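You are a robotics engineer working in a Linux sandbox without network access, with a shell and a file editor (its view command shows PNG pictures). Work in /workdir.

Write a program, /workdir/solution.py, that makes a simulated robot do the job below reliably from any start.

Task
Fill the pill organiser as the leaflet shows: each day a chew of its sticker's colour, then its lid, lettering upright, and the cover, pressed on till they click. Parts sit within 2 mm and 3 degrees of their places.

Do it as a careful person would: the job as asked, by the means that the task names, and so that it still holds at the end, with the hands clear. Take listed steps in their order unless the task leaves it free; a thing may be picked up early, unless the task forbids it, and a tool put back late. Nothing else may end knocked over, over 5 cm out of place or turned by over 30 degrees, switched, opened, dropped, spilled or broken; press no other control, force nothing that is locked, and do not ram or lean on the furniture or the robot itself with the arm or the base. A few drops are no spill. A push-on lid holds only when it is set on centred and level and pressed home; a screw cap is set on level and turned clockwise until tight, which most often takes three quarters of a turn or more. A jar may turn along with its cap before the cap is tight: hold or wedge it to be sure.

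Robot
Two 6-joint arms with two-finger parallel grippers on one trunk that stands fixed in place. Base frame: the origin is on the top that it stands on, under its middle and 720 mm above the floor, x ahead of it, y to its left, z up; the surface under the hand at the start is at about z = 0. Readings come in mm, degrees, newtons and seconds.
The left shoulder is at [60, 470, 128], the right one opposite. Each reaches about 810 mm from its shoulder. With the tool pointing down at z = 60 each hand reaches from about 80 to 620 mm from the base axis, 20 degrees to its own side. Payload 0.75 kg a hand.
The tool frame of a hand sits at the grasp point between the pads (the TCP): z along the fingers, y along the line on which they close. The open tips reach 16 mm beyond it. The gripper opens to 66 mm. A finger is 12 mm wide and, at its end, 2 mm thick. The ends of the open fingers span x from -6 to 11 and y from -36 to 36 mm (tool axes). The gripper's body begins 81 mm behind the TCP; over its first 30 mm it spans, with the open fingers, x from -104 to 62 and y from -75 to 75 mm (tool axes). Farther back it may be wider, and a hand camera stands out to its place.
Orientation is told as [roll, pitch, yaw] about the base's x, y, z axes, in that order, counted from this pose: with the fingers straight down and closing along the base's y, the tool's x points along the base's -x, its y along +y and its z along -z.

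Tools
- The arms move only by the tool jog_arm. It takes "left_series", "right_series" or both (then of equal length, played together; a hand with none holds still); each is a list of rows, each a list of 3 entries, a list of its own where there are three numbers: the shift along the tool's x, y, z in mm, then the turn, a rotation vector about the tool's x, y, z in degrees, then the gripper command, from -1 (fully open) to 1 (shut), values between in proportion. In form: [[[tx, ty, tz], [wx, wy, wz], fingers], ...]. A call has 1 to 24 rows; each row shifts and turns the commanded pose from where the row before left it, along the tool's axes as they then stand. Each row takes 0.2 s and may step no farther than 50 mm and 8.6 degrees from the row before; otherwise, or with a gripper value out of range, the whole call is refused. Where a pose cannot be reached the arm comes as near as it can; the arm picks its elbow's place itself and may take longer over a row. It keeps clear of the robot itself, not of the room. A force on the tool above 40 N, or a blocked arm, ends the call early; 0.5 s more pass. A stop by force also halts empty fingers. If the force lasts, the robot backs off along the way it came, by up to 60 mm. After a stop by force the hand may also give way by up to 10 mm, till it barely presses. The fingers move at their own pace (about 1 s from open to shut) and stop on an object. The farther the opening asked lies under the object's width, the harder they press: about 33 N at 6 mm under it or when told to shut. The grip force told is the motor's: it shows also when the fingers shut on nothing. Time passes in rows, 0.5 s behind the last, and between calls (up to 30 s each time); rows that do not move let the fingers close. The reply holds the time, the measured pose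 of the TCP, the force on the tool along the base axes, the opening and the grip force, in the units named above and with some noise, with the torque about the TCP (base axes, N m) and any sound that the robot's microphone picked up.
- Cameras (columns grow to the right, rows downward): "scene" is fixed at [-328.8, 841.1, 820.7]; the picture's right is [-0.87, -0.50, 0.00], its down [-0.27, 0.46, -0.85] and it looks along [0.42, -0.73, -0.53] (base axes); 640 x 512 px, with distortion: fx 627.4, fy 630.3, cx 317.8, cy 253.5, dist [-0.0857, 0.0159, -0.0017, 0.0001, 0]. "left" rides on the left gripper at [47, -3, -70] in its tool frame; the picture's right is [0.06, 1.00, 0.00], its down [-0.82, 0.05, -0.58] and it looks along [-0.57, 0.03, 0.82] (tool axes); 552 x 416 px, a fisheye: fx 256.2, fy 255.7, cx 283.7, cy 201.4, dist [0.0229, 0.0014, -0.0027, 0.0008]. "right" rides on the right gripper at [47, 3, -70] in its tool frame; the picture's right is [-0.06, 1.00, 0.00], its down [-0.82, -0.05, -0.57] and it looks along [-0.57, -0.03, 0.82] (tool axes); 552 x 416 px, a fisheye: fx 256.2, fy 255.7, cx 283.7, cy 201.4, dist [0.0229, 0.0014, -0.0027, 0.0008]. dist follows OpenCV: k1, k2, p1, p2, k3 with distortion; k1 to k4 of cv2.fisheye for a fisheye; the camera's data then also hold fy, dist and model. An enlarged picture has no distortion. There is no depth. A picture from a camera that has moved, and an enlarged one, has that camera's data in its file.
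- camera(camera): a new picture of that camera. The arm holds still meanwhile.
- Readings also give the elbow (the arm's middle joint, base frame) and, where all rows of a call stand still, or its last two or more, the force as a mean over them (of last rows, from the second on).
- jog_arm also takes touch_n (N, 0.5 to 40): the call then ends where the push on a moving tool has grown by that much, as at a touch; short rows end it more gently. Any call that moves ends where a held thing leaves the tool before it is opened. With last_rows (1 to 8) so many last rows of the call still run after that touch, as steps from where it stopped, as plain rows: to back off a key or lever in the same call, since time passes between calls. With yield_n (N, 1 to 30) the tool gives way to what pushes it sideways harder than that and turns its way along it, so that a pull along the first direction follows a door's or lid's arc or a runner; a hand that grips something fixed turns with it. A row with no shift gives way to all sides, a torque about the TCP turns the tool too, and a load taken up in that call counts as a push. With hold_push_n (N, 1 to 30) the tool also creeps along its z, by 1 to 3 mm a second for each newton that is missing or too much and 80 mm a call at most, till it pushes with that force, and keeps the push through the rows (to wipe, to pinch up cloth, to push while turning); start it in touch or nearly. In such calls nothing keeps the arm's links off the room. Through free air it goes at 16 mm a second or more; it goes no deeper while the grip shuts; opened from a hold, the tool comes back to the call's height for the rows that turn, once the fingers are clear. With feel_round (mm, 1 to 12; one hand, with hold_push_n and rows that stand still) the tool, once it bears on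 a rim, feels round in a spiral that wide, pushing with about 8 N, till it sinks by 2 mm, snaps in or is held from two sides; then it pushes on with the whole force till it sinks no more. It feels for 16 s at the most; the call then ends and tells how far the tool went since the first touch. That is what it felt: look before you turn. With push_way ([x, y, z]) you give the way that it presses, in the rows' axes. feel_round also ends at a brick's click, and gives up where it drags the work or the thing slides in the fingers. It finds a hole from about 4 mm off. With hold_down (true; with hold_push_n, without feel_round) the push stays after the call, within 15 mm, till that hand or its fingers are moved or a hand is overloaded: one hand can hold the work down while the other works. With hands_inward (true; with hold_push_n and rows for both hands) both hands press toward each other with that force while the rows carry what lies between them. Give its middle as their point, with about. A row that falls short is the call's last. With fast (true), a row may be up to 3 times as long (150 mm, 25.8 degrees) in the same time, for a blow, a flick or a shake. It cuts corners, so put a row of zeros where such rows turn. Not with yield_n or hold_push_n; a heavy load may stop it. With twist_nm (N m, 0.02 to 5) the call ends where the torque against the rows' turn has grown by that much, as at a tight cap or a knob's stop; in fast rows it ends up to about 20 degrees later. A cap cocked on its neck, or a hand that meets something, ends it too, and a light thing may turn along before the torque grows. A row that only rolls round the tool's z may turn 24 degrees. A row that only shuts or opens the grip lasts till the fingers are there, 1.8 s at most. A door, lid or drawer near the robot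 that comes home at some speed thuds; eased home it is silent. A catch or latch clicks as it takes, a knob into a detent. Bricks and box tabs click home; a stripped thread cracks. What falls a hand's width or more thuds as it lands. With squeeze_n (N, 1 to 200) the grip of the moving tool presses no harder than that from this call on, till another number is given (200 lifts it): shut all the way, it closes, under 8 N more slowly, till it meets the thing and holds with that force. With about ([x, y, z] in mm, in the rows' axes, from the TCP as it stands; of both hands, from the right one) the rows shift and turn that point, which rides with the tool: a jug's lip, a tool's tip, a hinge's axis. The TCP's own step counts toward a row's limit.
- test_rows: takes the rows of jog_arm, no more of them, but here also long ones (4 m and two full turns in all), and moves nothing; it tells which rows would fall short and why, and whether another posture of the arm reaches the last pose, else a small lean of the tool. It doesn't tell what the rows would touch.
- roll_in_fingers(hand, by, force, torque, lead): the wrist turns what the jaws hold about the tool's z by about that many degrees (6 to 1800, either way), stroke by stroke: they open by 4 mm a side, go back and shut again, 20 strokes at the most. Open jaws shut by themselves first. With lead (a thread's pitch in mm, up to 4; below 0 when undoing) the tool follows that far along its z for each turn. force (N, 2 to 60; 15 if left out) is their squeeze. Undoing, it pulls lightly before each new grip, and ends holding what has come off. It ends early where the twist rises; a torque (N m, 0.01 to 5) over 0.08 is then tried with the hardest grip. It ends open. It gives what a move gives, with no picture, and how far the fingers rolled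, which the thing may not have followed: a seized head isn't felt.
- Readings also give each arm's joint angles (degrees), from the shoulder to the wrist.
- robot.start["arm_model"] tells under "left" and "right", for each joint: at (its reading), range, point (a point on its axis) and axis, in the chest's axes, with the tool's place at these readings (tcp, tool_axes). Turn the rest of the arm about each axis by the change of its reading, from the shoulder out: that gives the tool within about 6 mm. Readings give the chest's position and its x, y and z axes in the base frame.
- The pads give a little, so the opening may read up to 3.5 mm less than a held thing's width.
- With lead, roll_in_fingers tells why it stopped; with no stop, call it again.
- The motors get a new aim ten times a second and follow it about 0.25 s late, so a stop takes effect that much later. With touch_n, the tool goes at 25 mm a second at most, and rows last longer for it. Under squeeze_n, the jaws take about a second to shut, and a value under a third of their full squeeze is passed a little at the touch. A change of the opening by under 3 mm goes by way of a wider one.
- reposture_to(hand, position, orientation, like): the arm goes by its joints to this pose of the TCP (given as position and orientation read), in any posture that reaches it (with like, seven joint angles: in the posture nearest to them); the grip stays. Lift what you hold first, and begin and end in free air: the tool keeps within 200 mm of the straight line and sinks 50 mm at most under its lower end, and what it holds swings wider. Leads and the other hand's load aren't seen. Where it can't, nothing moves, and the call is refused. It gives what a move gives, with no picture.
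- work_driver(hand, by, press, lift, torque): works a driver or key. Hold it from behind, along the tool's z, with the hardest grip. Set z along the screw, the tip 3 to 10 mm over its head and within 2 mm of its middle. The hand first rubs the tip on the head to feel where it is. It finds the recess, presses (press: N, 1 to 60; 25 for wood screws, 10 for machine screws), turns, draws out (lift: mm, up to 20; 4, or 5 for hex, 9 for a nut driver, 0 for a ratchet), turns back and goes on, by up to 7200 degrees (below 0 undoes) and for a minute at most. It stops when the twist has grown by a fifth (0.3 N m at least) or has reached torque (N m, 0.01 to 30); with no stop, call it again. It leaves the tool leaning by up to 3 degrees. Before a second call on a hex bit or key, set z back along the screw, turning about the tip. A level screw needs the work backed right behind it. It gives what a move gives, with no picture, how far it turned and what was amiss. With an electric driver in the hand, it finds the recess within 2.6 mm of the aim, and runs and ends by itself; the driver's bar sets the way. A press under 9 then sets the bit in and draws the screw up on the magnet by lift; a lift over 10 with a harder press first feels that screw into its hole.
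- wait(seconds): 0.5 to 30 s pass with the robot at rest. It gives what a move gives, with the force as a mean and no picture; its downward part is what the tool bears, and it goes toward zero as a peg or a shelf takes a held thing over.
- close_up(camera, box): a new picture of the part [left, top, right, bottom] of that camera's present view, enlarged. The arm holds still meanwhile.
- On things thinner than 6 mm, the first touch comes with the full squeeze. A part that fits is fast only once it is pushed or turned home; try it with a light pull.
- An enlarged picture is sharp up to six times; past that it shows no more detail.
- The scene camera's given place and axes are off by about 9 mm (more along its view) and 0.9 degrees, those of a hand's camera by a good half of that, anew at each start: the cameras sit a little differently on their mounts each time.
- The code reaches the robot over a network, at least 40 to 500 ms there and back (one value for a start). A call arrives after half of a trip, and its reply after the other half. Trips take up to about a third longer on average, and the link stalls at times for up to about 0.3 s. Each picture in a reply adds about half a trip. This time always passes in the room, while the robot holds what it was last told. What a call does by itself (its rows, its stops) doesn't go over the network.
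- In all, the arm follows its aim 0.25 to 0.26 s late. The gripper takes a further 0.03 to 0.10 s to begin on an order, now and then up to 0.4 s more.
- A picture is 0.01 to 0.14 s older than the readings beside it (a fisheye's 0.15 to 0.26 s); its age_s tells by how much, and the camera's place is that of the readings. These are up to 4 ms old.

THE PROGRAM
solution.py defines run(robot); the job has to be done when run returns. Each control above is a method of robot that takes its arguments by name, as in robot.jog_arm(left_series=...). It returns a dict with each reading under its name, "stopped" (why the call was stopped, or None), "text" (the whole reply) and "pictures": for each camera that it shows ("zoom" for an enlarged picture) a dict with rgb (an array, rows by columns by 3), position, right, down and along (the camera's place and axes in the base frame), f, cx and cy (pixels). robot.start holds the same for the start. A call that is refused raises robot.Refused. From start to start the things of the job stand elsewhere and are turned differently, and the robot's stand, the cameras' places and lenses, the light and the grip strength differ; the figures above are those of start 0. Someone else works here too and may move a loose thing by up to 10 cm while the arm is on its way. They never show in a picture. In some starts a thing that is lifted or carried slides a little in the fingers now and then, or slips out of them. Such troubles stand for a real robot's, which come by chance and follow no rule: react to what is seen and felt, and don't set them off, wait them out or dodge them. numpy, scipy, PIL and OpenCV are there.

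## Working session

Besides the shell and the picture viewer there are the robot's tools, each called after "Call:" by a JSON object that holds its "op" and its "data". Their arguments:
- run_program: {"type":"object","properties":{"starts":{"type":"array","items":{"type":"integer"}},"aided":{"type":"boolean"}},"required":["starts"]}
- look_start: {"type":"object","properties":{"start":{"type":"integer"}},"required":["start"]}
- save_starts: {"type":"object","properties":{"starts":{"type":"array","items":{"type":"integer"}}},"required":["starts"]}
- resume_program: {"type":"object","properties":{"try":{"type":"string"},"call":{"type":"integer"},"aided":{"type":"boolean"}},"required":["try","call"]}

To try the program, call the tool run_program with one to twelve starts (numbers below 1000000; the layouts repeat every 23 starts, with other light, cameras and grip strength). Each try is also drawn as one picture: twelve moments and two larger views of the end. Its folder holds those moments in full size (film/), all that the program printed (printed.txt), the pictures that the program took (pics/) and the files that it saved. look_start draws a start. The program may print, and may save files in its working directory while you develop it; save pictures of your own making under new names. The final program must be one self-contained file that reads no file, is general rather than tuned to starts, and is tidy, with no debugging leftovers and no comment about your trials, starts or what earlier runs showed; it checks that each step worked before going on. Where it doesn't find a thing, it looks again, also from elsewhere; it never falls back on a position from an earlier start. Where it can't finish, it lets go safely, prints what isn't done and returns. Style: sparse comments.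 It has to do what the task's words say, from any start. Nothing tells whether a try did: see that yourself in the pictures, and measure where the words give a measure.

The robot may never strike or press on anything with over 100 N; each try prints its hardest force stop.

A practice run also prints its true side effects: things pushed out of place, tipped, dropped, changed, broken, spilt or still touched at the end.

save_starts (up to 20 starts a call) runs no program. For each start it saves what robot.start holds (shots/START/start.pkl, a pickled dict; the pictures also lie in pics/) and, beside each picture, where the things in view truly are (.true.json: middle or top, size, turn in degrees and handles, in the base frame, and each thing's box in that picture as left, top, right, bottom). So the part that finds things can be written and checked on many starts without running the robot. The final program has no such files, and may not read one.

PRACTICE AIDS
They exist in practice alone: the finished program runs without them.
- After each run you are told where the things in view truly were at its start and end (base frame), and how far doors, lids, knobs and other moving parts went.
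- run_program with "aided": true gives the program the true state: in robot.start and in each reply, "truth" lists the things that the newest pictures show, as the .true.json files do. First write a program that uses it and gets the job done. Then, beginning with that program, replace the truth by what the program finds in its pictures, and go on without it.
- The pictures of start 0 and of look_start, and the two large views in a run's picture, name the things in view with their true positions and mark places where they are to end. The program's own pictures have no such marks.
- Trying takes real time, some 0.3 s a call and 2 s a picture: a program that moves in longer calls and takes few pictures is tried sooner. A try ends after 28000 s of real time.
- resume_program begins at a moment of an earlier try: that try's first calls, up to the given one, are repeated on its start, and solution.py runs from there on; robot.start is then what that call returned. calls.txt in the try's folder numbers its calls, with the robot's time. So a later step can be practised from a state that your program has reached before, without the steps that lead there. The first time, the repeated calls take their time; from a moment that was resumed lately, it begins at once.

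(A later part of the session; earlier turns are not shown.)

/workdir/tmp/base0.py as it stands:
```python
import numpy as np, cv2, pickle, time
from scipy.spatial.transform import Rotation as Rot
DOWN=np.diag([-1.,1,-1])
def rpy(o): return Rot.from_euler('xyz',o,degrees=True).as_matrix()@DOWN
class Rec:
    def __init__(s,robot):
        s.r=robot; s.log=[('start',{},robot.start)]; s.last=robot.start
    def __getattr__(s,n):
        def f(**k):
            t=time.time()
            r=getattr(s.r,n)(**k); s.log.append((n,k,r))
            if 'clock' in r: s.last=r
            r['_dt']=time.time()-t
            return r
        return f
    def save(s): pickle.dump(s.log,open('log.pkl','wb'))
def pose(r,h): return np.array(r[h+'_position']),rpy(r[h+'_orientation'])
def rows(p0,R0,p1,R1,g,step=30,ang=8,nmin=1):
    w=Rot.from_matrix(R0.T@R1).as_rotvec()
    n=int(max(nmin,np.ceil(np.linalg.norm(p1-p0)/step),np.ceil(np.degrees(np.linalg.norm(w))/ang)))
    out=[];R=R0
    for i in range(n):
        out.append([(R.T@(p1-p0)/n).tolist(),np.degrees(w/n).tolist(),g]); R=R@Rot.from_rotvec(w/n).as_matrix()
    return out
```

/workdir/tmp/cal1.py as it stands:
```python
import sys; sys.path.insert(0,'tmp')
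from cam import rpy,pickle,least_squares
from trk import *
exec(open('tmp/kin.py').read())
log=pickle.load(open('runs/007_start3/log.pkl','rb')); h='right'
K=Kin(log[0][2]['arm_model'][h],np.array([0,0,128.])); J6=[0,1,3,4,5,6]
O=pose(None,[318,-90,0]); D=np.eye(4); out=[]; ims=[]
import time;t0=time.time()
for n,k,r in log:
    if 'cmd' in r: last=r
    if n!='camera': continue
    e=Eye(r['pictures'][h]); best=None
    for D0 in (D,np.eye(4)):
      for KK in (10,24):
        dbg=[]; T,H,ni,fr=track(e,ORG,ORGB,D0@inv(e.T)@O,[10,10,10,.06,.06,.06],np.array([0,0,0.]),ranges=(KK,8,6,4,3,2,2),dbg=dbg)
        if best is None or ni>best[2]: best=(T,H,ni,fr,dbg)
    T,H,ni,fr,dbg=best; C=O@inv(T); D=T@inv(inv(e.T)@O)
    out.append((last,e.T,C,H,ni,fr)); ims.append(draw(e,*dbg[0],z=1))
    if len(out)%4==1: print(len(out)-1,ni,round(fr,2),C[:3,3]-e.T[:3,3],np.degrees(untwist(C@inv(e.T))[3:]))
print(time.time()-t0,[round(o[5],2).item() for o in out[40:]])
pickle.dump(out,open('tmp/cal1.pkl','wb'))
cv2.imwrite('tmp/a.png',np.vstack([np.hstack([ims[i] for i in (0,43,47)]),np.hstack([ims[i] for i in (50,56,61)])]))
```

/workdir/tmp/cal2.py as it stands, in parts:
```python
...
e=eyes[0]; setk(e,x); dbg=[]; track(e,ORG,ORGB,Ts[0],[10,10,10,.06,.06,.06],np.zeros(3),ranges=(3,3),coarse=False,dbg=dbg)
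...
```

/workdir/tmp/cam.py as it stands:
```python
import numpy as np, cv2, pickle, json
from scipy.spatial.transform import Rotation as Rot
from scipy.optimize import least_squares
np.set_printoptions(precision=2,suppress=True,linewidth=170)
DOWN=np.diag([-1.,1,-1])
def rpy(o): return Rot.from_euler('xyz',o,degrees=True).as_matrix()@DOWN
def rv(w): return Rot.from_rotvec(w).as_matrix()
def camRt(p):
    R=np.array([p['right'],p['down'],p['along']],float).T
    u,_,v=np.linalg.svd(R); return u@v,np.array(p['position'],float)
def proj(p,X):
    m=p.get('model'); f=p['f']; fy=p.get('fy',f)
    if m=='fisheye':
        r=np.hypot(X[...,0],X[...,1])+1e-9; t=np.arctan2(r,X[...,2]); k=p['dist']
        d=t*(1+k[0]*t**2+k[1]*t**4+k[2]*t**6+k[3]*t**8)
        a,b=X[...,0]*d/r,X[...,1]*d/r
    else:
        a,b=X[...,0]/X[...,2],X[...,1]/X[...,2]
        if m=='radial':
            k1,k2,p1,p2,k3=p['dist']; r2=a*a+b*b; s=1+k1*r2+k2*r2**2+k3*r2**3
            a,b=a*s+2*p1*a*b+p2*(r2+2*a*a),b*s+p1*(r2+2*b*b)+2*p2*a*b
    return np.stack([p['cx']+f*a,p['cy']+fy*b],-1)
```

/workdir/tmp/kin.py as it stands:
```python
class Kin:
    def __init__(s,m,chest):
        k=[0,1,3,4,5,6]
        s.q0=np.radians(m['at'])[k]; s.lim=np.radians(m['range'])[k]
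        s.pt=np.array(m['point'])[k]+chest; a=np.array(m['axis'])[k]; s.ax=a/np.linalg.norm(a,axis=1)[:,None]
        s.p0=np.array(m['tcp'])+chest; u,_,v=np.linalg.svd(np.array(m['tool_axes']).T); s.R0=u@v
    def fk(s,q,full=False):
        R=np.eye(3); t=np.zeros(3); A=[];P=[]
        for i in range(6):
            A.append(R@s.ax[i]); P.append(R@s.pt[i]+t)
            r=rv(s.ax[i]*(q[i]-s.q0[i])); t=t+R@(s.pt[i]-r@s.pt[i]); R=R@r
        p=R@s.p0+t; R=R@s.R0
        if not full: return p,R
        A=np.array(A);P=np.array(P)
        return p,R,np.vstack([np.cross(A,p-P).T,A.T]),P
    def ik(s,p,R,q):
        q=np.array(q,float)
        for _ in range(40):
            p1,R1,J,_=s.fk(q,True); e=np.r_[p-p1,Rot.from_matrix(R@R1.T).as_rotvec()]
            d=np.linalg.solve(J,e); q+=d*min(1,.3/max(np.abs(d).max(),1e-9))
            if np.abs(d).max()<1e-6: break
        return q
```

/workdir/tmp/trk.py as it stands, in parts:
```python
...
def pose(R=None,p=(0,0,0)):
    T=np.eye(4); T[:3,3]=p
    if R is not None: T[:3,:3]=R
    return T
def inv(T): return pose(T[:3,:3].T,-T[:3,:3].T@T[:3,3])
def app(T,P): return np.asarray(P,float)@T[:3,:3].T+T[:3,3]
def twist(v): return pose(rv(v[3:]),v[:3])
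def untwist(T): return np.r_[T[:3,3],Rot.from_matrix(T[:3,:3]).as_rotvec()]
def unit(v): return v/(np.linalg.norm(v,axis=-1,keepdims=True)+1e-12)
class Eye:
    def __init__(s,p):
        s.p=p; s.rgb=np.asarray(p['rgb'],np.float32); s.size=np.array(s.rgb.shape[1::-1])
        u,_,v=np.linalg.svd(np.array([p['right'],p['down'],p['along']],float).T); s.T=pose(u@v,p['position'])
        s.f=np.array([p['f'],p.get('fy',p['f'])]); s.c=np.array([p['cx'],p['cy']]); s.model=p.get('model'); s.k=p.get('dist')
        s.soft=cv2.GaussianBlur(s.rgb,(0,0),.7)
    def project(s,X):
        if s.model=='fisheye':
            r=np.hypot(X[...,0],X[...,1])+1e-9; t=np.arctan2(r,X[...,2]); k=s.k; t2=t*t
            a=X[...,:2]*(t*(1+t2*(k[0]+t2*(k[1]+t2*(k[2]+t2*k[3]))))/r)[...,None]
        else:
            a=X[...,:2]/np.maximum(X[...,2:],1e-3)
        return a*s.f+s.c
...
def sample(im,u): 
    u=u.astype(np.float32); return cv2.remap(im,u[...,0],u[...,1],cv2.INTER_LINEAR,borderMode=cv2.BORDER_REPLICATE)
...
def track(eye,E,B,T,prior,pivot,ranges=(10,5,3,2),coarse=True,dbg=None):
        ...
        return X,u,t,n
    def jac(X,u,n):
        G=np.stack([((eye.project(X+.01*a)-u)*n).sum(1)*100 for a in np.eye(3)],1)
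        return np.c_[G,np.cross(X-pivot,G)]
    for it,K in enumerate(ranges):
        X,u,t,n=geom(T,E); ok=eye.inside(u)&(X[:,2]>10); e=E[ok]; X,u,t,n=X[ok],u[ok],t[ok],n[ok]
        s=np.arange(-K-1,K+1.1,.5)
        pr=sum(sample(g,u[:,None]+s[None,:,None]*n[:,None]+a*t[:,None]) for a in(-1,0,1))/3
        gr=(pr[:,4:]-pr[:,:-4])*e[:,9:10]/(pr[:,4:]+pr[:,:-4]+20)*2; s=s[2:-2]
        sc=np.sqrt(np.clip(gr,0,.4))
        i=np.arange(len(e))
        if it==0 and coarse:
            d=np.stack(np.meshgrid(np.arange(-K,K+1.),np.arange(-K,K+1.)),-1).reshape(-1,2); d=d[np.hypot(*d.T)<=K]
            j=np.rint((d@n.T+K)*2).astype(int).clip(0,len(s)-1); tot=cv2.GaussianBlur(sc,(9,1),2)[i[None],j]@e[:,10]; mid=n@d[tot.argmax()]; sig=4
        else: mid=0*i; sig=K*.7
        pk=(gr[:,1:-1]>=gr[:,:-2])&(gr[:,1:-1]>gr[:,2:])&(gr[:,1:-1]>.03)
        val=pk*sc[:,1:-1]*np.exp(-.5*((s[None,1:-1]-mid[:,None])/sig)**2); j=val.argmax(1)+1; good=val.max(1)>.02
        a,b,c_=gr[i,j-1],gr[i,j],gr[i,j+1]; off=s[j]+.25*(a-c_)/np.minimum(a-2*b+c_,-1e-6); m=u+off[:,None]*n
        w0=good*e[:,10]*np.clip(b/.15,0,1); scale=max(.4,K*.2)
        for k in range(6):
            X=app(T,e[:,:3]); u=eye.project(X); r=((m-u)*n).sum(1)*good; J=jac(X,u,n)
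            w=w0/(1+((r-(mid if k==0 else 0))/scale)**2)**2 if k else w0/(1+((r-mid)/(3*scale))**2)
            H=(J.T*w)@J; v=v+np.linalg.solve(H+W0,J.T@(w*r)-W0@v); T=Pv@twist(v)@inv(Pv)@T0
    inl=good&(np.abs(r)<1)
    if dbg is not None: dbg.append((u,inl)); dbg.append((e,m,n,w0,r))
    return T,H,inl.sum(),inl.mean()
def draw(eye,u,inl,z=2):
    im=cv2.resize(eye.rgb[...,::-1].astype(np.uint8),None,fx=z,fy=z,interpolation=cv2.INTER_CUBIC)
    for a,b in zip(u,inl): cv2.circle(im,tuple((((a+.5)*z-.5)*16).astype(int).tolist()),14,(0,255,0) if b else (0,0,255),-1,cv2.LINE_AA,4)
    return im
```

View /workdir/tmp/a.png

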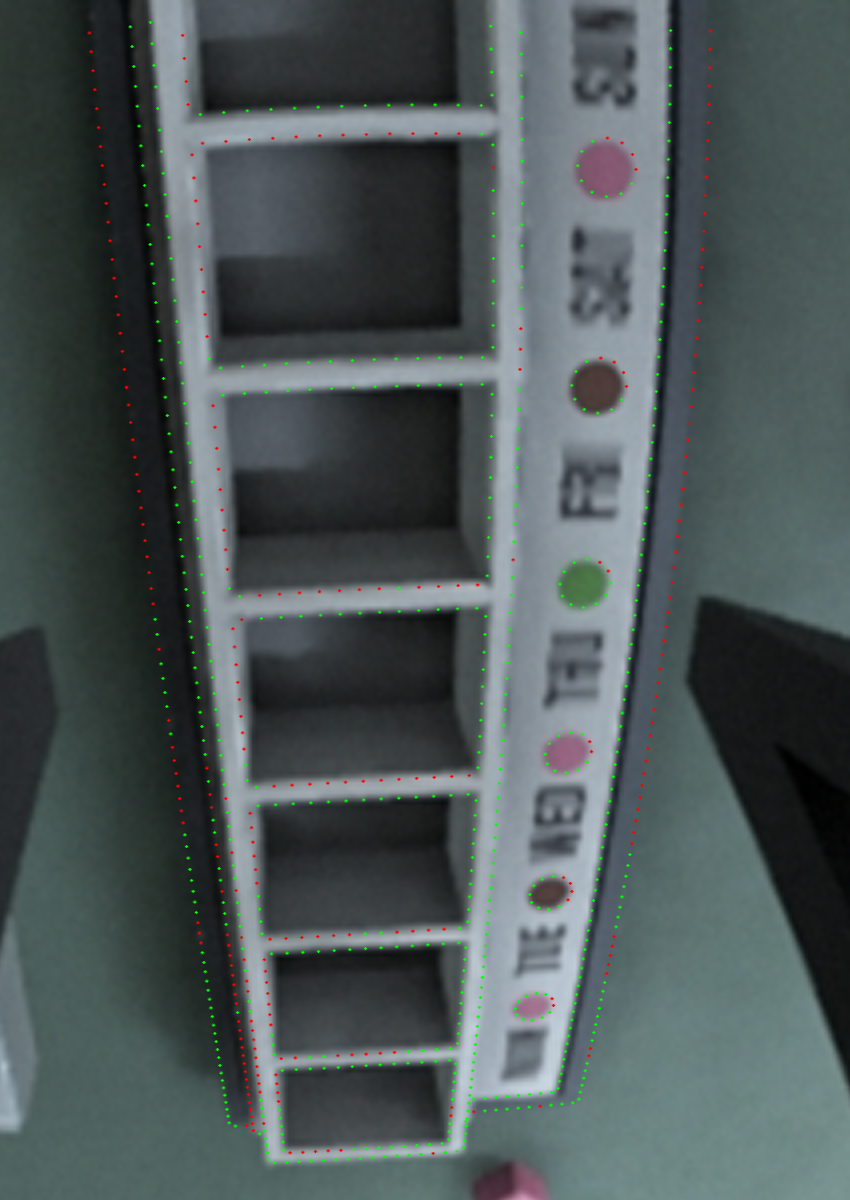

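```bash
cd /workdir; python3 - <<'E'
s=open('tmp/trk.py').read()
s=s.replace("gr=(pr[:,4:]-pr[:,:-4])*e[:,9:10]/(pr[:,4:]+pr[:,:-4]+20)*2; s=s[2:-2]","raw=(pr[:,3:-1]-pr[:,1:-3])*e[:,9:10]; gr=raw/(pr[:,4:]+pr[:,:-4]+20)*4; s=s[2:-2]")
s=s.replace("pk=(gr[:,1:-1]>=gr[:,:-2])&(gr[:,1:-1]>gr[:,2:])","pk=(raw[:,1:-1]>=raw[:,:-2])&(raw[:,1:-1]>raw[:,2:])")
s=s.replace("a,b,c_=gr[i,j-1],gr[i,j],gr[i,j+1]","a,b,c_=raw[i,j-1],raw[i,j],raw[i,j+1]").replace("np.clip(b/.15,0,1)","np.clip(gr[i,j]/.15,0,1)")
open('tmp/trk.py','w').write(s)
E
python3 tmp/cal2.py; python3 tmp/cal1.py | tail -3
```

```text
{'position': array([ 327.6, -172.5,  174.2]), 'right': array([-1.  ,  0.05,  0.01]), 'down': array([0.05, 0.79, 0.61]), 'along': array([ 0.02,  0.6 , -0.8 ]), 'f': 256.2, 'cx': 283.7, 'cy': 201.4, 'fy': 255.7, 'dist': array([ 0.02,  0.  , -0.  ,  0.  ]), 'model': 'fisheye', 'age_s': 0.224}
0.8801107862692981
[ 3.48  3.57 -0.56  2.47 -0.95  0.74] 0.2991202866868722
0.8790718514983509
[ 3.76  3.9  -0.64  2.71 -1.03  0.79] 0.31065818954766505
0.8785036784072962
[ 3.8   3.94 -0.61  2.74 -1.02  0.78] 0.31228829162612937
35 1 4426 [-0.47 -0.28 -0.08  0.09  0.35]
35 -1 2540 [-0.11  0.16  0.57  0.94  1.5 ]
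17 1 1023 [-0.64 -0.49 -0.27 -0.01  0.16]
16 -1 1152 [-0.1  -0.    0.09  0.23  0.36]
23 -1 758 [-1.5  -0.53  0.05  0.51  0.76]
15 1 1275 [-1.02 -0.3   0.11  1.    2.35]
76 800 0.79 [ 1.08 -8.82  7.15] [-1.49 -0.68 -0.74]
80 668 0.77 [-6.84  2.52  6.36] [-1.48 -1.22 -0.77]
13.633932113647461 [0.89, 0.74, 0.77, 0.93, 0.78, 0.83, 0.75, 0.75, 0.8, 0.94, 0.71, 0.88, 0.78, 0.84, 0.78, 0.92, 0.64, 0.73, 0.6, 0.74, 0.67, 0.71, 0.79, 0.78, 0.77, 0.84, 0.68, 0.83, 0.61, 0.76, 0.56, 0.78, 0.69, 0.82, 0.85, 0.57, 0.79, 0.62, 0.8, 0.78, 0.77, 0.74, 0.79, 0.63]
```

```bash
cd /workdir; cat > tmp/zf.py <<'E'
import sys; sys.path.insert(0,'tmp')
from cam import rpy,pickle,least_squares
from trk import *
for s in (0,1,2,3,14,23):
    d=pickle.load(open(f'shots/{s}/start.pkl','rb'))['pictures']; print(s,[(d[h]['f'],d[h]['cx'],d[h]['cy'],d[h]['dist'][0].item()) for h in d])
log=pickle.load(open('runs/006_start1/log.pkl','rb'))
for i,(n,k,r) in enumerate(log):
    if n=='close_up' and k['camera']!='scene':
        z=Eye(r['pictures']['zoom']); f=Eye(log[i-1][2]['pictures'][k['camera']])
        uv=np.stack(np.meshgrid(np.arange(552.),np.arange(552.)),-1); X=np.concatenate([(uv-z.c)/z.f,np.ones((552,552,1))],-1)@z.T[:3,:3].T@f.T[:3,:3]
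        w=sample(f.rgb,f.project(X)).mean(2).astype(np.uint8); zz=cv2.GaussianBlur(z.rgb.mean(2),(0,0),z.f[0]/256*.8).astype(np.uint8)
        p=cv2.goodFeaturesToTrack(zz,200,.05,15); q,st,_=cv2.calcOpticalFlowPyrLK(zz,w,p,None,winSize=(31,31),maxLevel=1)
        p,q=p[st>0],q[st>0]; A,_=cv2.estimateAffine2D(p,q,ransacReprojThreshold=1.5)
        print(k,z.f[0],z.c,len(p),np.median(q-p,0)*256/z.f[0],(A[:,:2]-np.eye(2)).ravel()*100,z.T[:3,3]-f.T[:3,3])
E
python3 tmp/zf.py
```

```text
0 [(627.4, 317.8, 253.5, -0.0857), (256.2, 283.7, 201.4, 0.0229), (256.2, 283.7, 201.4, 0.0229)]
1 [(627.4, 317.8, 253.5, -0.0857), (256.2, 283.7, 201.4, 0.0229), (256.2, 283.7, 201.4, 0.0229)]
2 [(602.5, 317.8, 253.5, -0.0857), (256.2, 283.7, 201.4, 0.0229), (256.2, 283.7, 201.4, 0.0229)]
3 [(627.4, 317.8, 253.5, -0.0857), (256.2, 283.7, 201.4, 0.0229), (256.2, 283.7, 201.4, 0.0229)]
14 [(590.8, 317.8, 253.5, -0.0857), (256.2, 283.7, 201.4, 0.0229), (256.2, 283.7, 201.4, 0.0229)]
23 [(542.9, 317.8, 253.5, -0.0857), (256.2, 283.7, 201.4, 0.0229), (256.2, 283.7, 201.4, 0.0229)]
{'camera': 'right', 'box': [214, 57, 394, 237]} 670.3 [208.1 451.3] 35 [-0.36 -0.86] [-0.4  -0.07 -0.05 -0.23] [-0.1 -0.1 -0.2]
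{'camera': 'right', 'box': [243, 133, 403, 293]} 792.5 [134.8 233.1] 50 [-0.69 -0.88] [ 1.29 -0.51  0.1   0.66] [-0.1 -0.1  0. ]
{'camera': 'right', 'box': [123, 162, 283, 322]} 709.2 [553.9 130.6] 62 [-0.58 -0.31] [ 0.11 -0.12  0.24  0.11] [0.1 0.  0.1]
{'camera': 'right', 'box': [163, 0, 463, 300]} 315.0 [204.1 395.2] 67 [-0.29 -0.27] [0.12 0.16 0.01 0.14] [0.  0.  0.1]
{'camera': 'left', 'box': [184, 106, 344, 266]} 809.9 [347.8 332.3] 47 [-0.43 -0.23] [ 0.3   0.08 -0.   -0.13] [ 0.  -0.1  0. ]
{'camera': 'left', 'box': [151, 119, 311, 279]} 779.8 [461.4 284.7] 54 [-0.51 -0.62] [-0.05  0.17 -0.62  0.34] [0.  0.  0.1]
```

```bash
cd /workdir; sed -i "s/s.c=np.array(\[p\['cx'\],p\['cy'\]\])/s.c=np.array([p['cx'],p['cy']])-.5/" tmp/trk.py; python3 tmp/cal1.py >/dev/null; cat > tmp/cal3.py <<'E'
import sys; sys.path.insert(0,'tmp')
from cam import rpy,pickle,least_squares
from trk import *
exec(open('tmp/kin.py').read())
log=pickle.load(open('runs/007_start3/log.pkl','rb')); h='right'
K=Kin(log[0][2]['arm_model'][h],np.array([0,0,128.])); J6=[0,1,3,4,5,6]
out=pickle.load(open('tmp/cal1.pkl','rb'))
D=[]
for r,Te,C,H,ni,fr in out:
    qr=np.radians(r[h+'_joint angles'])[J6]; Tr=pose(rpy(r[h+'_orientation']),r[h+'_position'])
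    M=inv(Tr)@Te
    if not D: print(M)
    D.append([qr,Tr,Te,C,H,r])
Ms=np.array([untwist(inv(d[1])@d[2]) for d in D]); print(Ms.mean(0),Ms.std(0)*[1,1,1,57,57,57]); m=Ms.mean(0); M=twist(m)
rows=[]
for i,(qr,Tr,Te,C,H,r) in enumerate(D):
    T=Te@inv(M); q=K.ik(T[:3,3],T[:3,:3],qr); qc=K.ik(*r['cmd'],qr); p,R,J,P=K.fk(q,True)
    G=np.zeros(6)
    for mass,pt,n in ((.6,(P[1]+P[2])/2,2),(.8,(P[2]+P[4])/2,3),(1.0,P[4]+(p-P[4])*.45,6)):
        for j in range(n): G[j]+=np.cross(pt-P[j],[0,0,-mass*9.81e-3])@J[3:,j]
    rows.append((q,qc,G,C,H))
pickle.dump(rows,open('tmp/cal3.pkl','wb'))
def pred(v,row,use):
    q,qc,G,C,H=row; e=qc-q
    dq=v[:6]*.01+use[0]*v[12:18]*G*.01+use[1]*v[18:24]*np.tanh((e-E0)/.002)*.01+use[2]*v[24:30]*(q-Q0)*.01
    p,R=K.fk(q+dq); return twist(v[30:36]*[1,1,1,.01,.01,.01]*use[3])@pose(R,p)@twist(v[6:12]*[1,1,1,.01,.01,.01])@M
E0=np.mean([r[1]-r[0] for r in rows],0); Q0=np.mean([r[0] for r in rows],0)
sel=rows[:40:4]+rows[40:]
for use in ((0,0,0,0),(1,0,0,0),(1,1,0,0),(1,0,1,0),(1,0,0,1),(1,1,1,1)):
    def res(v): return np.r_[np.concatenate([untwist(inv(pred(v,r,use))@r[3])*[1,1,1,150,150,150] for r in sel]),v*np.r_[[.1]*6,[.1]*3,[.3]*3,[.1]*24]]
    r=least_squares(res,np.zeros(36),loss='soft_l1',f_scale=.5); f=r.fun[:-36].reshape(-1,6)
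    print(use,'med',np.median(np.abs(f),0),'max',np.abs(f).max(0)); print((r.x.reshape(6,6))[[0,1]+[2+i for i in range(4) if use[i]]])
E
python3 tmp/cal3.py
```

```text
[[ -0.06  -0.82  -0.58  47.65]
 [  1.    -0.05  -0.03   3.24]
 [ -0.    -0.58   0.82 -69.87]
 [  0.     0.     0.     1.  ]]
[ 47.45   2.77 -70.22  -0.47  -0.5    1.57] [0.39 0.39 0.31 0.11 0.11 0.1 ]
(0, 0, 0, 0) med [0.53 0.53 0.54 0.32 0.39 0.25] max [6.67 3.6  2.4  2.35 2.61 1.39]
[[ 0.2   1.19 -1.83 -2.37  2.36  1.63]
 [ 1.93 -9.27 -6.82 -0.57  0.3   0.16]]
(1, 0, 0, 0) med [0.52 0.44 0.45 0.37 0.42 0.25] max [6.7  3.66 1.7  2.38 2.55 1.38]
[[ 0.19  2.71 -0.23 -2.35  2.25  1.62]
 [ 1.9  -9.3  -7.24 -0.55  0.28  0.16]
 [-0.   -0.2  -0.38  0.27  0.27  0.  ]]
(1, 1, 0, 0) med [0.5  0.48 0.47 0.37 0.38 0.29] max [6.58 3.4  1.41 2.47 2.5  1.28]
[[ 0.18  2.76 -0.36 -2.35  2.24  1.61]
 [ 1.89 -9.25 -7.32 -0.55  0.28  0.16]
 [ 0.   -0.21 -0.35  0.52  0.15 -0.  ]
 [ 0.09 -0.02 -0.01 -0.02  0.01  0.01]]
(1, 0, 1, 0) med [0.54 0.37 0.49 0.29 0.38 0.25] max [6.69 3.53 1.79 2.44 2.49 1.26]
[[ 0.19  1.89 -0.51 -2.37  2.03  1.64]
 [ 1.88 -9.29 -7.87 -0.57  0.27  0.17]
 [-0.   -0.08 -0.28  0.26  1.17 -0.  ]
 [-0.1  -0.15  0.73 -0.    1.73 -0.03]]
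(1, 0, 0, 1) med [0.5  0.41 0.22 0.31 0.35 0.21] max [5.54 3.12 1.4  2.4  3.   1.35]
[[ 0.68  1.5   0.18 -3.47  1.9   2.71]
 [ 1.88 -9.31 -5.4  -0.52  0.3   0.26]
 [-0.   -0.09 -0.22  0.61  0.59 -0.  ]
 [-0.19  1.25  6.54  0.87  0.76  0.44]]
(1, 1, 1, 1) med [0.49 0.37 0.2  0.27 0.4  0.24] max [5.56 2.99 1.36 2.5  2.78 1.29]
[[ 0.72  2.09  0.15 -3.42  1.35  2.72]
 [ 1.87 -9.28 -5.85 -0.54  0.3   0.26]
 [ 0.   -0.18 -0.14  0.34  1.67 -0.01]
 [ 0.03  0.01 -0.02 -0.01 -0.04 -0.02]
 [ 0.05  0.52  0.38 -0.14  1.74 -0.05]
 [-0.13  0.69  6.78  0.61  0.86  0.4 ]]
```

```bash
cd /workdir; python3 - <<'E'
import pickle,numpy as np
np.set_printoptions(precision=2,suppress=True,linewidth=170,sign=' ',floatmode='fixed')
rows=pickle.load(open('tmp/cal3.pkl','rb'))
for i in range(1,32): print('%2d'%i,np.degrees(rows[i][1]-rows[i-1][1]),np.degrees(rows[i][0]-rows[i-1][0]),np.degrees(rows[i][1]-rows[i][0]))
dq=np.array([rows[i][1]-rows[i-1][1] for i in range(41,84)]); e=np.degrees([rows[i][1]-rows[i][0] for i in range(41,84)])
for j in range(6): print(j,[(np.mean(e[g,j]).round(2).item(),np.std(e[g,j]).round(2).item()) for g in (dq[:,j]>.03,dq[:,j]<-.03)])
E
```

```text
 1 [ 0.14  0.21 -0.29 -0.43 -0.43  0.43] [ 0.02  0.16 -0.01  0.00 -1.01  0.03] [ 0.22  0.45 -0.16  0.11  0.16 -0.06]
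 2 [ 0.14  0.21 -0.29 -0.43  0.09  0.43] [ 0.13  0.34 -0.06 -0.25  0.08  0.26] [ 0.24  0.32 -0.39 -0.06  0.17  0.11]
 3 [ 0.14  0.21 -0.29 -0.43  0.43  0.43] [ 0.16  0.33 -0.46 -0.62  0.72  0.38] [ 0.23  0.21 -0.22  0.13 -0.12  0.16]
 4 [ 0.14 -0.06 -0.29 -0.43  0.43  0.43] [ 0.18  0.03 -0.46 -0.21  0.45  0.28] [ 0.19  0.12 -0.05 -0.09 -0.14  0.31]
 5 [ 0.14 -0.21 -0.29 -0.43  0.43  0.43] [ 0.09  0.03 -0.07 -0.38  0.04  0.72] [ 0.24 -0.12 -0.26 -0.14  0.24  0.01]
 6 [ 0.14 -0.21 -0.29 -0.43  0.43  0.43] [ 0.27 -0.00 -0.26 -0.66  0.55  0.48] [ 0.11 -0.33 -0.29  0.09  0.13 -0.03]
 7 [ 0.14 -0.21 -0.29 -0.43  0.43  0.43] [ 0.07 -0.03 -0.52 -0.37  0.65  0.18] [ 0.19 -0.52 -0.05  0.04 -0.10  0.22]
 8 [-0.14 -0.21 -0.29 -0.43  0.43  0.43] [ 0.06 -0.01 -0.04 -0.53  0.14  0.73] [-0.02 -0.72 -0.29  0.14  0.20 -0.09]
 9 [-0.14 -0.21  0.06 -0.43  0.43  0.43] [-0.04 -0.00 -0.16 -0.34  0.60  0.36] [-0.12 -0.93 -0.07  0.04  0.03 -0.02]
10 [-0.14 -0.21  0.29 -0.43  0.43  0.43] [-0.06 -0.09  0.08 -0.39  0.45  0.41] [-0.20 -1.05  0.13  0.01  0.01 -0.00]
11 [-0.14 -0.21  0.29 -0.43  0.43  0.43] [-0.20 -0.12 -0.03 -0.35  0.45  0.14] [-0.14 -1.14  0.45 -0.07 -0.01  0.29]
12 [-0.14 -0.21  0.29 -0.43  0.43 -0.26] [-0.21 -0.43  0.51 -0.57  0.15  0.17] [-0.08 -0.92  0.22  0.07  0.27 -0.14]
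13 [-0.14 -0.21  0.29 -0.09  0.43 -0.43] [-0.03 -0.14  0.40 -0.14  0.50 -0.03] [-0.19 -0.99  0.10  0.13  0.20 -0.54]
14 [-0.14 -0.21  0.29  0.43  0.43 -0.43] [-0.18  0.01  0.06  0.05  0.40 -0.71] [-0.15 -1.21  0.33  0.51  0.23 -0.25]
15 [-0.14 -0.21  0.29  0.43  0.43 -0.43] [-0.24 -0.41  0.43  0.54  0.30 -0.37] [-0.06 -1.02  0.19  0.40  0.36 -0.31]
16 [-0.14 -0.21  0.29  0.43 -0.09 -0.43] [-0.11 -0.40  0.61  0.38 -0.05 -0.21] [-0.09 -0.83 -0.14  0.45  0.32 -0.53]
17 [-0.14 -0.21  0.29  0.43 -0.43 -0.43] [-0.11 -0.14  0.06  0.51 -0.20 -0.80] [-0.12 -0.91  0.09  0.36  0.10 -0.16]
18 [-0.14  0.06  0.29  0.43 -0.43 -0.43] [-0.21 -0.03  0.06  0.41 -0.09 -0.31] [-0.05 -0.82  0.32  0.39 -0.25 -0.28]
19 [-0.14  0.21  0.29  0.43 -0.43 -0.43] [-0.06 -0.06  0.51  0.37 -0.54 -0.20] [-0.13 -0.55  0.09  0.44 -0.13 -0.50]
20 [-0.14  0.21  0.29  0.43 -0.43 -0.43] [-0.07 -0.03  0.36  0.37 -0.63 -0.18] [-0.20 -0.31  0.02  0.51  0.07 -0.75]
21 [-0.14  0.21  0.29  0.43 -0.43 -0.43] [-0.25 -0.03  0.18  0.53 -0.32 -0.95] [-0.10 -0.07  0.12  0.41 -0.04 -0.23]
22 [ 0.14  0.21  0.29  0.43 -0.43 -0.43] [-0.00  0.00  0.43  0.58 -0.65 -0.62] [ 0.05  0.15 -0.03  0.26  0.19 -0.04]
23 [ 0.14  0.21 -0.06  0.43 -0.43 -0.43] [ 0.06  0.02  0.00  0.49 -0.19 -0.48] [ 0.13  0.35 -0.09  0.19 -0.05  0.01]
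24 [ 0.14  0.21 -0.29  0.43 -0.43 -0.43] [ 0.07  0.32 -0.24  0.52 -0.03 -0.42] [ 0.20  0.24 -0.13  0.10 -0.45  0.00]
25 [ 0.14  0.21 -0.29  0.43 -0.43 -0.43] [ 0.14  0.14 -0.16  0.40 -0.41 -0.31] [ 0.20  0.32 -0.26  0.12 -0.47 -0.12]
26 [ 0.14  0.21 -0.29  0.43 -0.43  0.26] [ 0.22  0.32 -0.43  0.38 -0.71  0.08] [ 0.12  0.21 -0.11  0.18 -0.19  0.06]
27 [ 0.14  0.21 -0.29  0.09 -0.43  0.43] [ 0.08  0.29 -0.42 -0.02 -0.22  0.59] [ 0.18  0.13  0.02  0.29 -0.41 -0.11]
28 [ 0.14  0.21 -0.29 -0.43 -0.43  0.43] [ 0.26  0.14 -0.16 -0.34 -0.44  0.40] [ 0.07  0.21 -0.10  0.20 -0.39 -0.07]
29 [ 0.14  0.21 -0.29 -0.43 -0.43  0.43] [ 0.03  0.30 -0.43 -0.33 -0.35  0.18] [ 0.18  0.12  0.04  0.11 -0.47  0.18]
30 [ 0.14  0.21 -0.29 -0.43  0.09  0.43] [ 0.14 -0.02  0.01 -0.40 -0.32  0.76] [ 0.18  0.36 -0.25  0.07 -0.07 -0.16]
31 [ 0.14  0.21 -0.29 -0.43  0.43  0.43] [ 0.13  0.33 -0.23 -0.27  0.32  0.34] [ 0.19  0.24 -0.31 -0.09  0.04 -0.07]
0 [(-0.07, 0.13), (-0.08, 0.14)]
1 [(0.31, 0.2), (-0.99, 0.18)]
2 [(0.32, 0.23), (-0.31, 0.29)]
3 [(0.47, 0.15), (0.15, 0.15)]
4 [(0.05, 0.23), (-0.16, 0.24)]
5 [(0.09, 0.15), (-0.35, 0.14)]
```

```bash
cd /workdir; cat tmp/base0.py > solution.py; sed -n '/^def rv/,$p' tmp/cam.py >> solution.py; cat tmp/kin.py >> solution.py; cat >> solution.py <<'E'
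def run(robot):
    R=Rec(robot)
    def go(h,p,o,g=-1,**k):
        p0,R0=pose(R.last,h)
        rr=rows(p0,R0,np.array(p,float),rpy(o),g,**k)
        for i in range(0,len(rr),24):
            r=R.jog_arm(**{h+'_series':rr[i:i+24]})
        return r
    sc=robot.start['pictures']['scene']; Rc,tc=camRt(sc)
    def zs(X,w=50):
        u=proj(sc,(np.array(X)-tc)@Rc); R.close_up(camera='scene',box=[int(u[0]-w),int(u[1]-.8*w),int(u[0]+w),int(u[1]+.8*w)])
    go('left',[400,400,250],[0,0,0])
    P=np.array([300,-60,220.]); d=P-tc; a=np.degrees(np.arctan2(d[1],d[0])); print(a,np.degrees(np.arctan2(d[2],np.hypot(*d[:2]))))
    go('right',P,[0,0,a],g=0.45,nmin=8); zs(P+[0,0,15])
    go('right',P,[0,0,a+90],g=-1,nmin=8); zs(P+[0,0,15]); zs(P+[0,0,90],130)
    for h,p in (('right',[250,-200,200]),('left',[200,180,200])):
        go(h,p,[0,25,0])
        for g in (-1,-.45,.45,.9):
            R.jog_arm(**{h+'_series':[[[0,0,0],[0,0,0],g]]*6}); R.close_up(camera=h,box=[150,90,430,370])
    R.save()
E
```

```text
(no output)
```

Call:
{"op": "run_program", "data": {"starts": [11], "aided": true}}

```text
start 11: the program ran to its end; ended at 37 s after 24 calls; force stops 0; side effects: none; picture: runs/008_start11/film.png
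truly, at the start (base frame, mm): calcium chew middle [258.0, 92.0, 7.0], turned 9.0 degrees; iron chew middle [201.0, -30.0, 7.0], turned 97.0 degrees; calcium chew middle [367.0, 202.0, 7.0], turned 170.0 degrees; zinc chew middle [117.0, 107.0, 7.0], turned 48.0 degrees; iron chew middle [168.0, 13.0, 7.0], turned 94.0 degrees; calcium chew middle [293.0, -299.0, 7.0], turned 138.0 degrees; zinc chew middle [315.0, 165.0, 7.0], turned -65.0 degrees; monday lid middle [201.0, -543.0, 8.0], turned -46.0 degrees; tuesday lid middle [280.0, -413.0, 8.0], turned 104.0 degrees; wednesday lid middle [388.0, -285.0, 8.0], turned 121.0 degrees; thursday lid middle [383.0, -554.0, 8.0], turned -120.0 degrees; friday lid middle [207.0, -244.0, 8.0], turned -91.0 degrees; saturday lid middle [154.0, -301.0, 8.0], turned 179.0 degrees; sunday lid middle [356.0, -352.0, 8.0], turned -95.0 degrees; organiser cover middle [420.0, -60.0, 13.0], turned -97.0 degrees; pill organiser middle [318.0, -90.0, 20.0], turned -90.0 degrees
truly, at the end (base frame, mm): calcium chew middle [258.0, 92.0, 7.0], turned 9.0 degrees; iron chew middle [201.0, -30.0, 7.0], turned 97.0 degrees; calcium chew middle [367.0, 202.0, 7.0], turned 170.0 degrees; zinc chew middle [117.0, 107.0, 7.0], turned 48.0 degrees; iron chew middle [168.0, 13.0, 7.0], turned 94.0 degrees; calcium chew middle [293.0, -299.0, 7.0], turned 138.0 degrees; zinc chew middle [315.0, 165.0, 7.0], turned -65.0 degrees; monday lid middle [201.0, -543.0, 8.0], turned -46.0 degrees; tuesday lid middle [280.0, -413.0, 8.0], turned 104.0 degrees; wednesday lid middle [388.0, -285.0, 8.0], turned 121.0 degrees; thursday lid middle [383.0, -554.0, 8.0], turned -120.0 degrees; friday lid middle [207.0, -244.0, 8.0], turned -91.0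 degrees; saturday lid middle [154.0, -301.0, 8.0], turned 179.0 degrees; sunday lid middle [356.0, -352.0, 8.0], turned -95.0 degrees; organiser cover middle [420.0, -60.0, 13.0], turned -97.0 degrees; price ticket middle [230.0, 304.0, 29.0], turned -90.0 degrees
-52.21478979906152 -10.697416097763725
```

```bash
cd /workdir; d=$(ls -d runs/* | tail -1); echo $d; cut -c1-300 $d/printed.txt; cd $d/pics; ls *zoom.png | tr '\n' ' '; python3 -c "
import cv2,numpy as np,glob
f=[(255*(cv2.imread(f)/255)**.6).astype(np.uint8) for f in sorted(glob.glob('*zoom.png'))]
cv2.imwrite('/workdir/tmp/a.png',np.hstack(f[0:3]))
cv2.imwrite('/workdir/tmp/b.png',np.vstack([np.hstack(f[3:5]),np.hstack(f[5:7])]))
"
```

```text
runs/008_start11
-52.21478979906152 -10.697416097763725
004_zoom.png 006_zoom.png 007_zoom.png 011_zoom.png 014_zoom.png 016_zoom.png 019_zoom.png 023_zoom.png 025_zoom.png 028_zoom.png 030_zoom.png 
```

View /workdir/tmp/a.png

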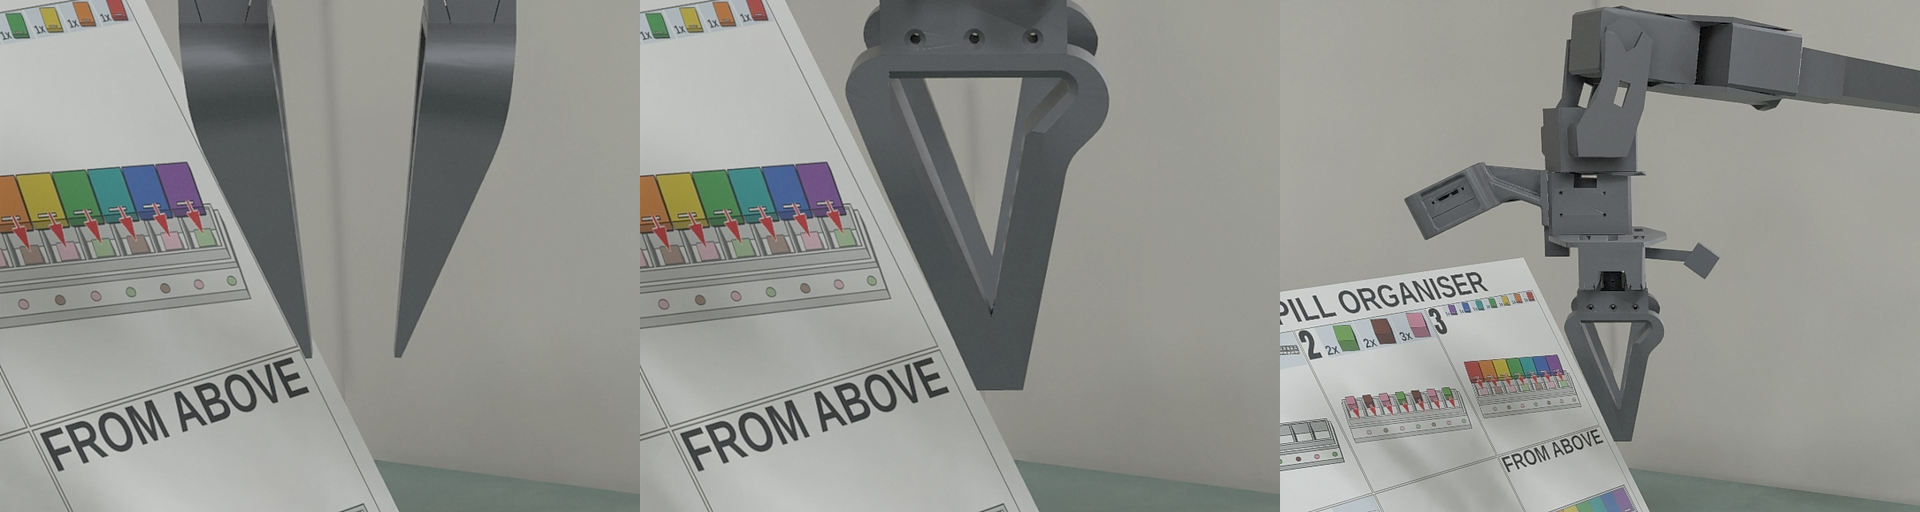

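View /workdir/tmp/b.png

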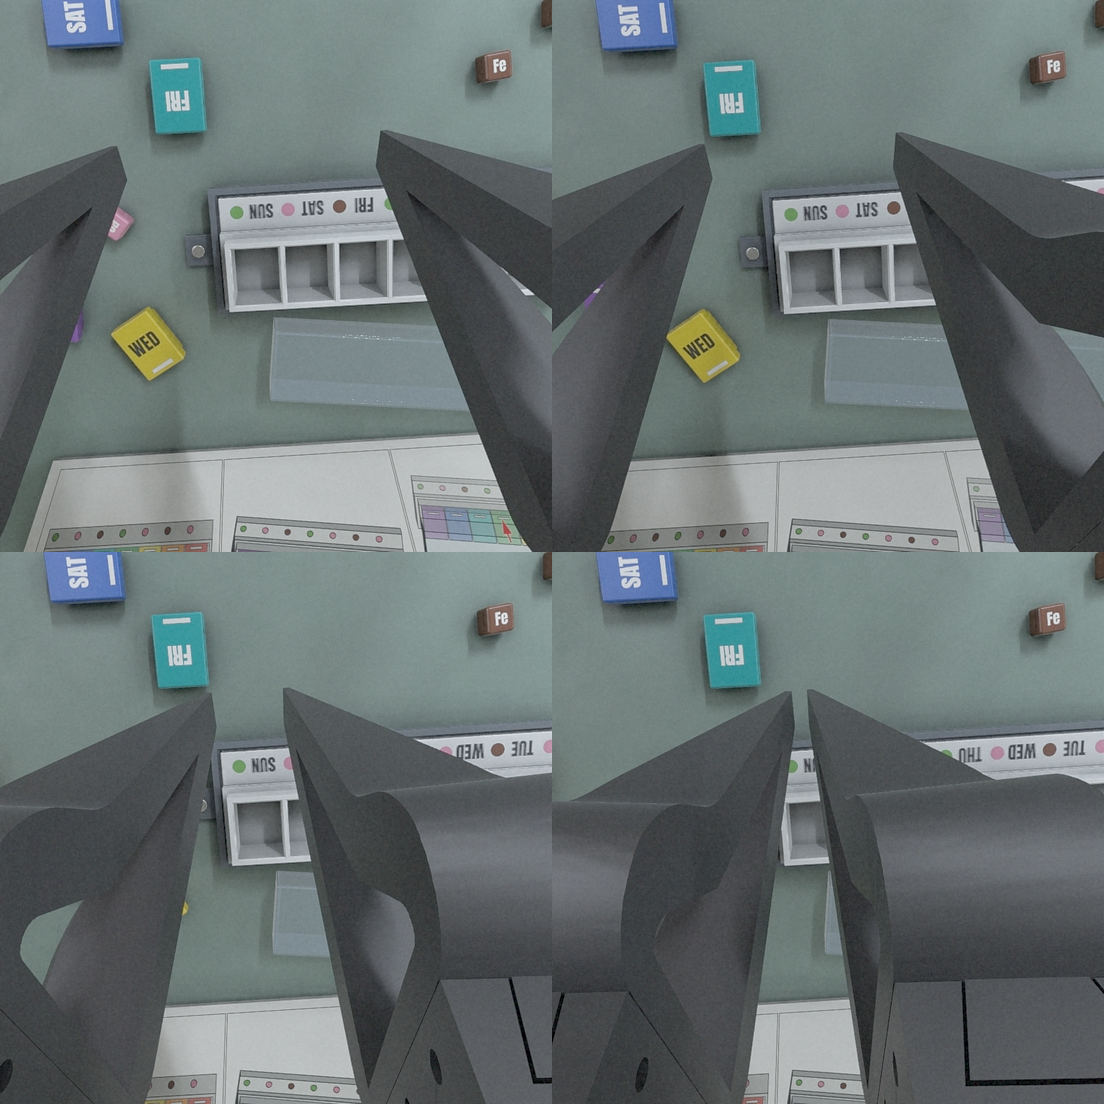

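```bash
cd /workdir; cat > tmp/fing.py <<'E'
import sys,os; sys.path.insert(0,'tmp')
from cam import rpy,pickle,least_squares
from trk import *
log=pickle.load(open('runs/008_start11/log.pkl','rb'))
def mount(h):
    s=1 if h=='right' else -1
    u,_,v=np.linalg.svd(np.array([[-.06*s,1,0],[-.82,-.05*s,-.57],[-.57,-.03*s,.82]]).T); return pose(u@v,[47,3*s,-70])
V=[]
for n,k,r in log:
    if n=='jog_arm': last=r
    if n=='close_up' and k['camera']!='scene': h=k['camera']; V.append((Eye(r['pictures']['zoom']),last[h+'_finger_gap'],h,int(h=='left')))
print([v[1] for v in V])
Mn={}
for h in('left','right'):
    a=[]
    for s in os.listdir('shots'):
        d=pickle.load(open(f'shots/{s}/start.pkl','rb')); a.append(untwist(inv(pose(rpy(d[h+'_orientation']),d[h+'_position']))@Eye(d['pictures'][h]).T))
    Mn[h]=twist(np.mean(a,0)); print(h,np.mean(a,0).round(4).tolist(),np.std(a,0)); print(np.round(Mn[h],4).tolist())
man={0:[(118,147),(127,181),(382,130),(376,165)],1:[(154,145),(160,178),(345,132),(342,166)],2:[(212,141),(215,175),(284,136),(284,171)]}
def r0(v):
    o=[]
    for i,l in man.items():
        g=V[i][1]/2; P=np.array([[v[0],-g,16],[v[1],-g,16],[v[0],g,16],[v[1],g,16]])
        o+=list((V[i][0].project(app(inv(twist(v[2:])@Mn['right']),P))-l).ravel())
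    return np.r_[o,v[2:]/[3,3,3,.005,.005,.005]]
r=least_squares(r0,[10,0,0,0,0,0,0,0]); print(r.x,np.abs(r.fun).max()); m0=r.x[2:]
def model(v,gap):
    x1,x2,th,a1,b1,a3,b3,g0=v; E=[]
    for s in(1,-1):
        y=gap/2+g0
        for A,d,ts,n in (((x1,y+th,16),(a1,b1,-1),np.linspace(2,36,18),(1,0,0)),((x1,y,16),(-1,0,0),np.linspace(1,9,8),(0,-1,0)),((x2,y,16),(a3,b3,-1),np.linspace(2,46,18),(0,-1,0))):
            m=np.array([1,s,1]); 
            for t in ts: E.append([*((np.array(A)+t*np.array(d))*m),*(unit(np.array(d,float))*m),*(np.array(n)*m),1,1,0])
    return np.array(E)
x=np.array([r.x[0],r.x[1],1.7,.17,.47,-.42,.1,0])
for s in sorted(os.listdir('shots'),key=int):
    d=pickle.load(open(f'shots/{s}/start.pkl','rb'))
    for h in('left','right'): V.append((Eye(d['pictures'][h]),d[h+'_finger_gap'],h,max(v[3] for v in V)+1))
NM=V[-1][3]+1; Ms=[None]*NM; NB=np.zeros((1,2,3))+1e4
for rep in range(4):
    D=[]
    for e,g,h,i in V:
        if rep<2 and i>1: break
        dbg=[]; T=inv(Ms[i]) if Ms[i] is not None else inv(twist(m0*(i==0))@Mn[h])
        z=e.f[0]/256
        if rep in(0,2) and not(rep==2 and i<2):
            best=None
            for dz in(-8,-4,0,4,8):
                dbg=[]; o=track(e,model(x,g),NB,T@pose(None,[0,0,dz]),[5,5,5,.003,.003,.003],np.zeros(3),ranges=(int(26*z),8,5,3),dbg=dbg)
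                if best is None or o[2]>best[0][2]: best=o,dbg
            o,dbg=best
        else: o=track(e,model(x,g),NB,T,[5,5,5,.003,.003,.003],np.zeros(3),ranges=(5,3),coarse=False,dbg=dbg)
        Ms[i]=inv(o[0]); E,m,n,w,_=dbg[1]; full=model(x,g); sel=np.array([np.argmin(np.linalg.norm(full[:,:3]-p,axis=1)) for p in E[w>0,:3]])
        D.append((e,g,h,i,sel,m[w>0],n[w>0],o[3],dbg[0]))
    nm=D[-1][3]+1; hs={d[3]:d[2] for d in D}
    def res(v):
        F={g:model(v[:8],g)[:,:3] for g in set(d[1] for d in D)}
        o=[((e.project(app(inv(twist(v[8+6*i:][:6])@Mn[h]),F[g][sel]))-m)*n).sum(1)*(1 if i<2 else .5) for e,g,h,i,sel,m,n,_,_ in D]
        return np.r_[np.concatenate(o),(v[8:].reshape(-1,6)/[3.5,3.5,3.5,.005,.005,.005]).ravel()*.4,v[7]*.3]
    v=np.r_[x,np.concatenate([untwist(Ms[i]@inv(Mn[hs[i]])) for i in range(nm)])]
    r=least_squares(res,v,loss='soft_l1',f_scale=.4,x_scale='jac',max_nfev=6); x=r.x[:8]; W=r.x[8:].reshape(-1,6)
    for i in range(nm): Ms[i]=twist(W[i])@Mn[hs[i]]
    print(x.round(3).tolist(),np.median(np.abs(r.fun)),np.round([d[7] for d in D],1).tolist() if rep==3 else '')
C=np.array([Ms[i][:3,3]-Mn[hs[i]][:3,3] for i in range(nm)]); print(C.mean(0),C.std(0),np.abs(C).max(0),W[:,3:].std(0)*57,W[:2])
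cv2.imwrite('tmp/a.png',np.hstack([draw(D[i][0],*D[i][8],z=1) for i in(0,2,5)]))
E
time python3 tmp/fing.py
```

```text
[66.0, 48.0, 18.0, 4.0, 66.0, 48.0, 18.0, 4.0]
left [47.3733, -2.8863, -69.6884, -0.4903, -0.4614, 1.4597] [0.44 0.46 0.14 0.   0.   0.  ]
[[0.0598, -0.8167, -0.5739, 47.3733], [0.9982, 0.0488, 0.0346, -2.8863], [-0.0003, -0.575, 0.8182, -69.6884], [0.0, 0.0, 0.0, 1.0]]
right [47.2309, 2.8695, -70.0153, -0.4688, -0.4979, 1.5746] [0.55 0.27 0.68 0.   0.   0.  ]
[[-0.06, -0.8168, -0.5739, 47.2309], [0.9982, -0.049, -0.0346, 2.8695], [0.0001, -0.5749, 0.8182, -70.0153], [0.0, 0.0, 0.0, 1.0]]
[ 6.3  -3.46 -0.    2.51 -2.42 -0.    0.    0.01] 1.7905668638112502
[6.411, -3.68, 1.517, 0.179, 0.469, -0.342, 0.094, -0.012] 0.424904929655871 
[6.442, -2.973, 1.545, 0.179, 0.47, -0.324, 0.094, 0.019] 0.6372392157711096 
[7.038, -2.982, 0.946, 0.203, 0.437, -0.343, 0.093, -0.047] 0.07616785750677124 
[7.07, -2.884, 1.735, 0.2, 0.444, -0.358, 0.1, -0.092] 0.050099100225140414 [1.0, 1.0, 0.9, 0.9, 1.0, 1.0, 1.0, 0.9, 0.9, 1.0, 1.0, 1.0, 1.0, 0.9, 1.0, 1.0, 1.0, 1.0, 1.0, 1.0, 0.9, 1.0, 1.0, 1.0, 1.0, 1.0, 1.0, 1.0, 1.0, 1.0, 1.0, 1.0, 1.0, 1.0, 0.9, 1.0, 0.8, 0.7, 1.0, 0.9, 1.0, 1.0, 1.0, 0.8, 1.0, 1.0, 0.8, 1.0, 1.0, 1.0, 1.0, 1.0, 1.0, 1.0, 1.0, 1.0, 1.0, 1.0, 1.0, 1.0, 1.0, 1.0, 0.9, 0.5]
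[-2.03 -0.09  0.46] [4.   3.04 5.64] [ 8.19  9.39 13.68] [0.27 0.18 0.35] [[ 0.62  2.89 -2.65  0.    0.    0.  ]
 [-6.72  2.01 -1.13  0.   -0.   -0.01]]
real	0m29.511s
user	0m31.678s
sys	0m0.720s
```

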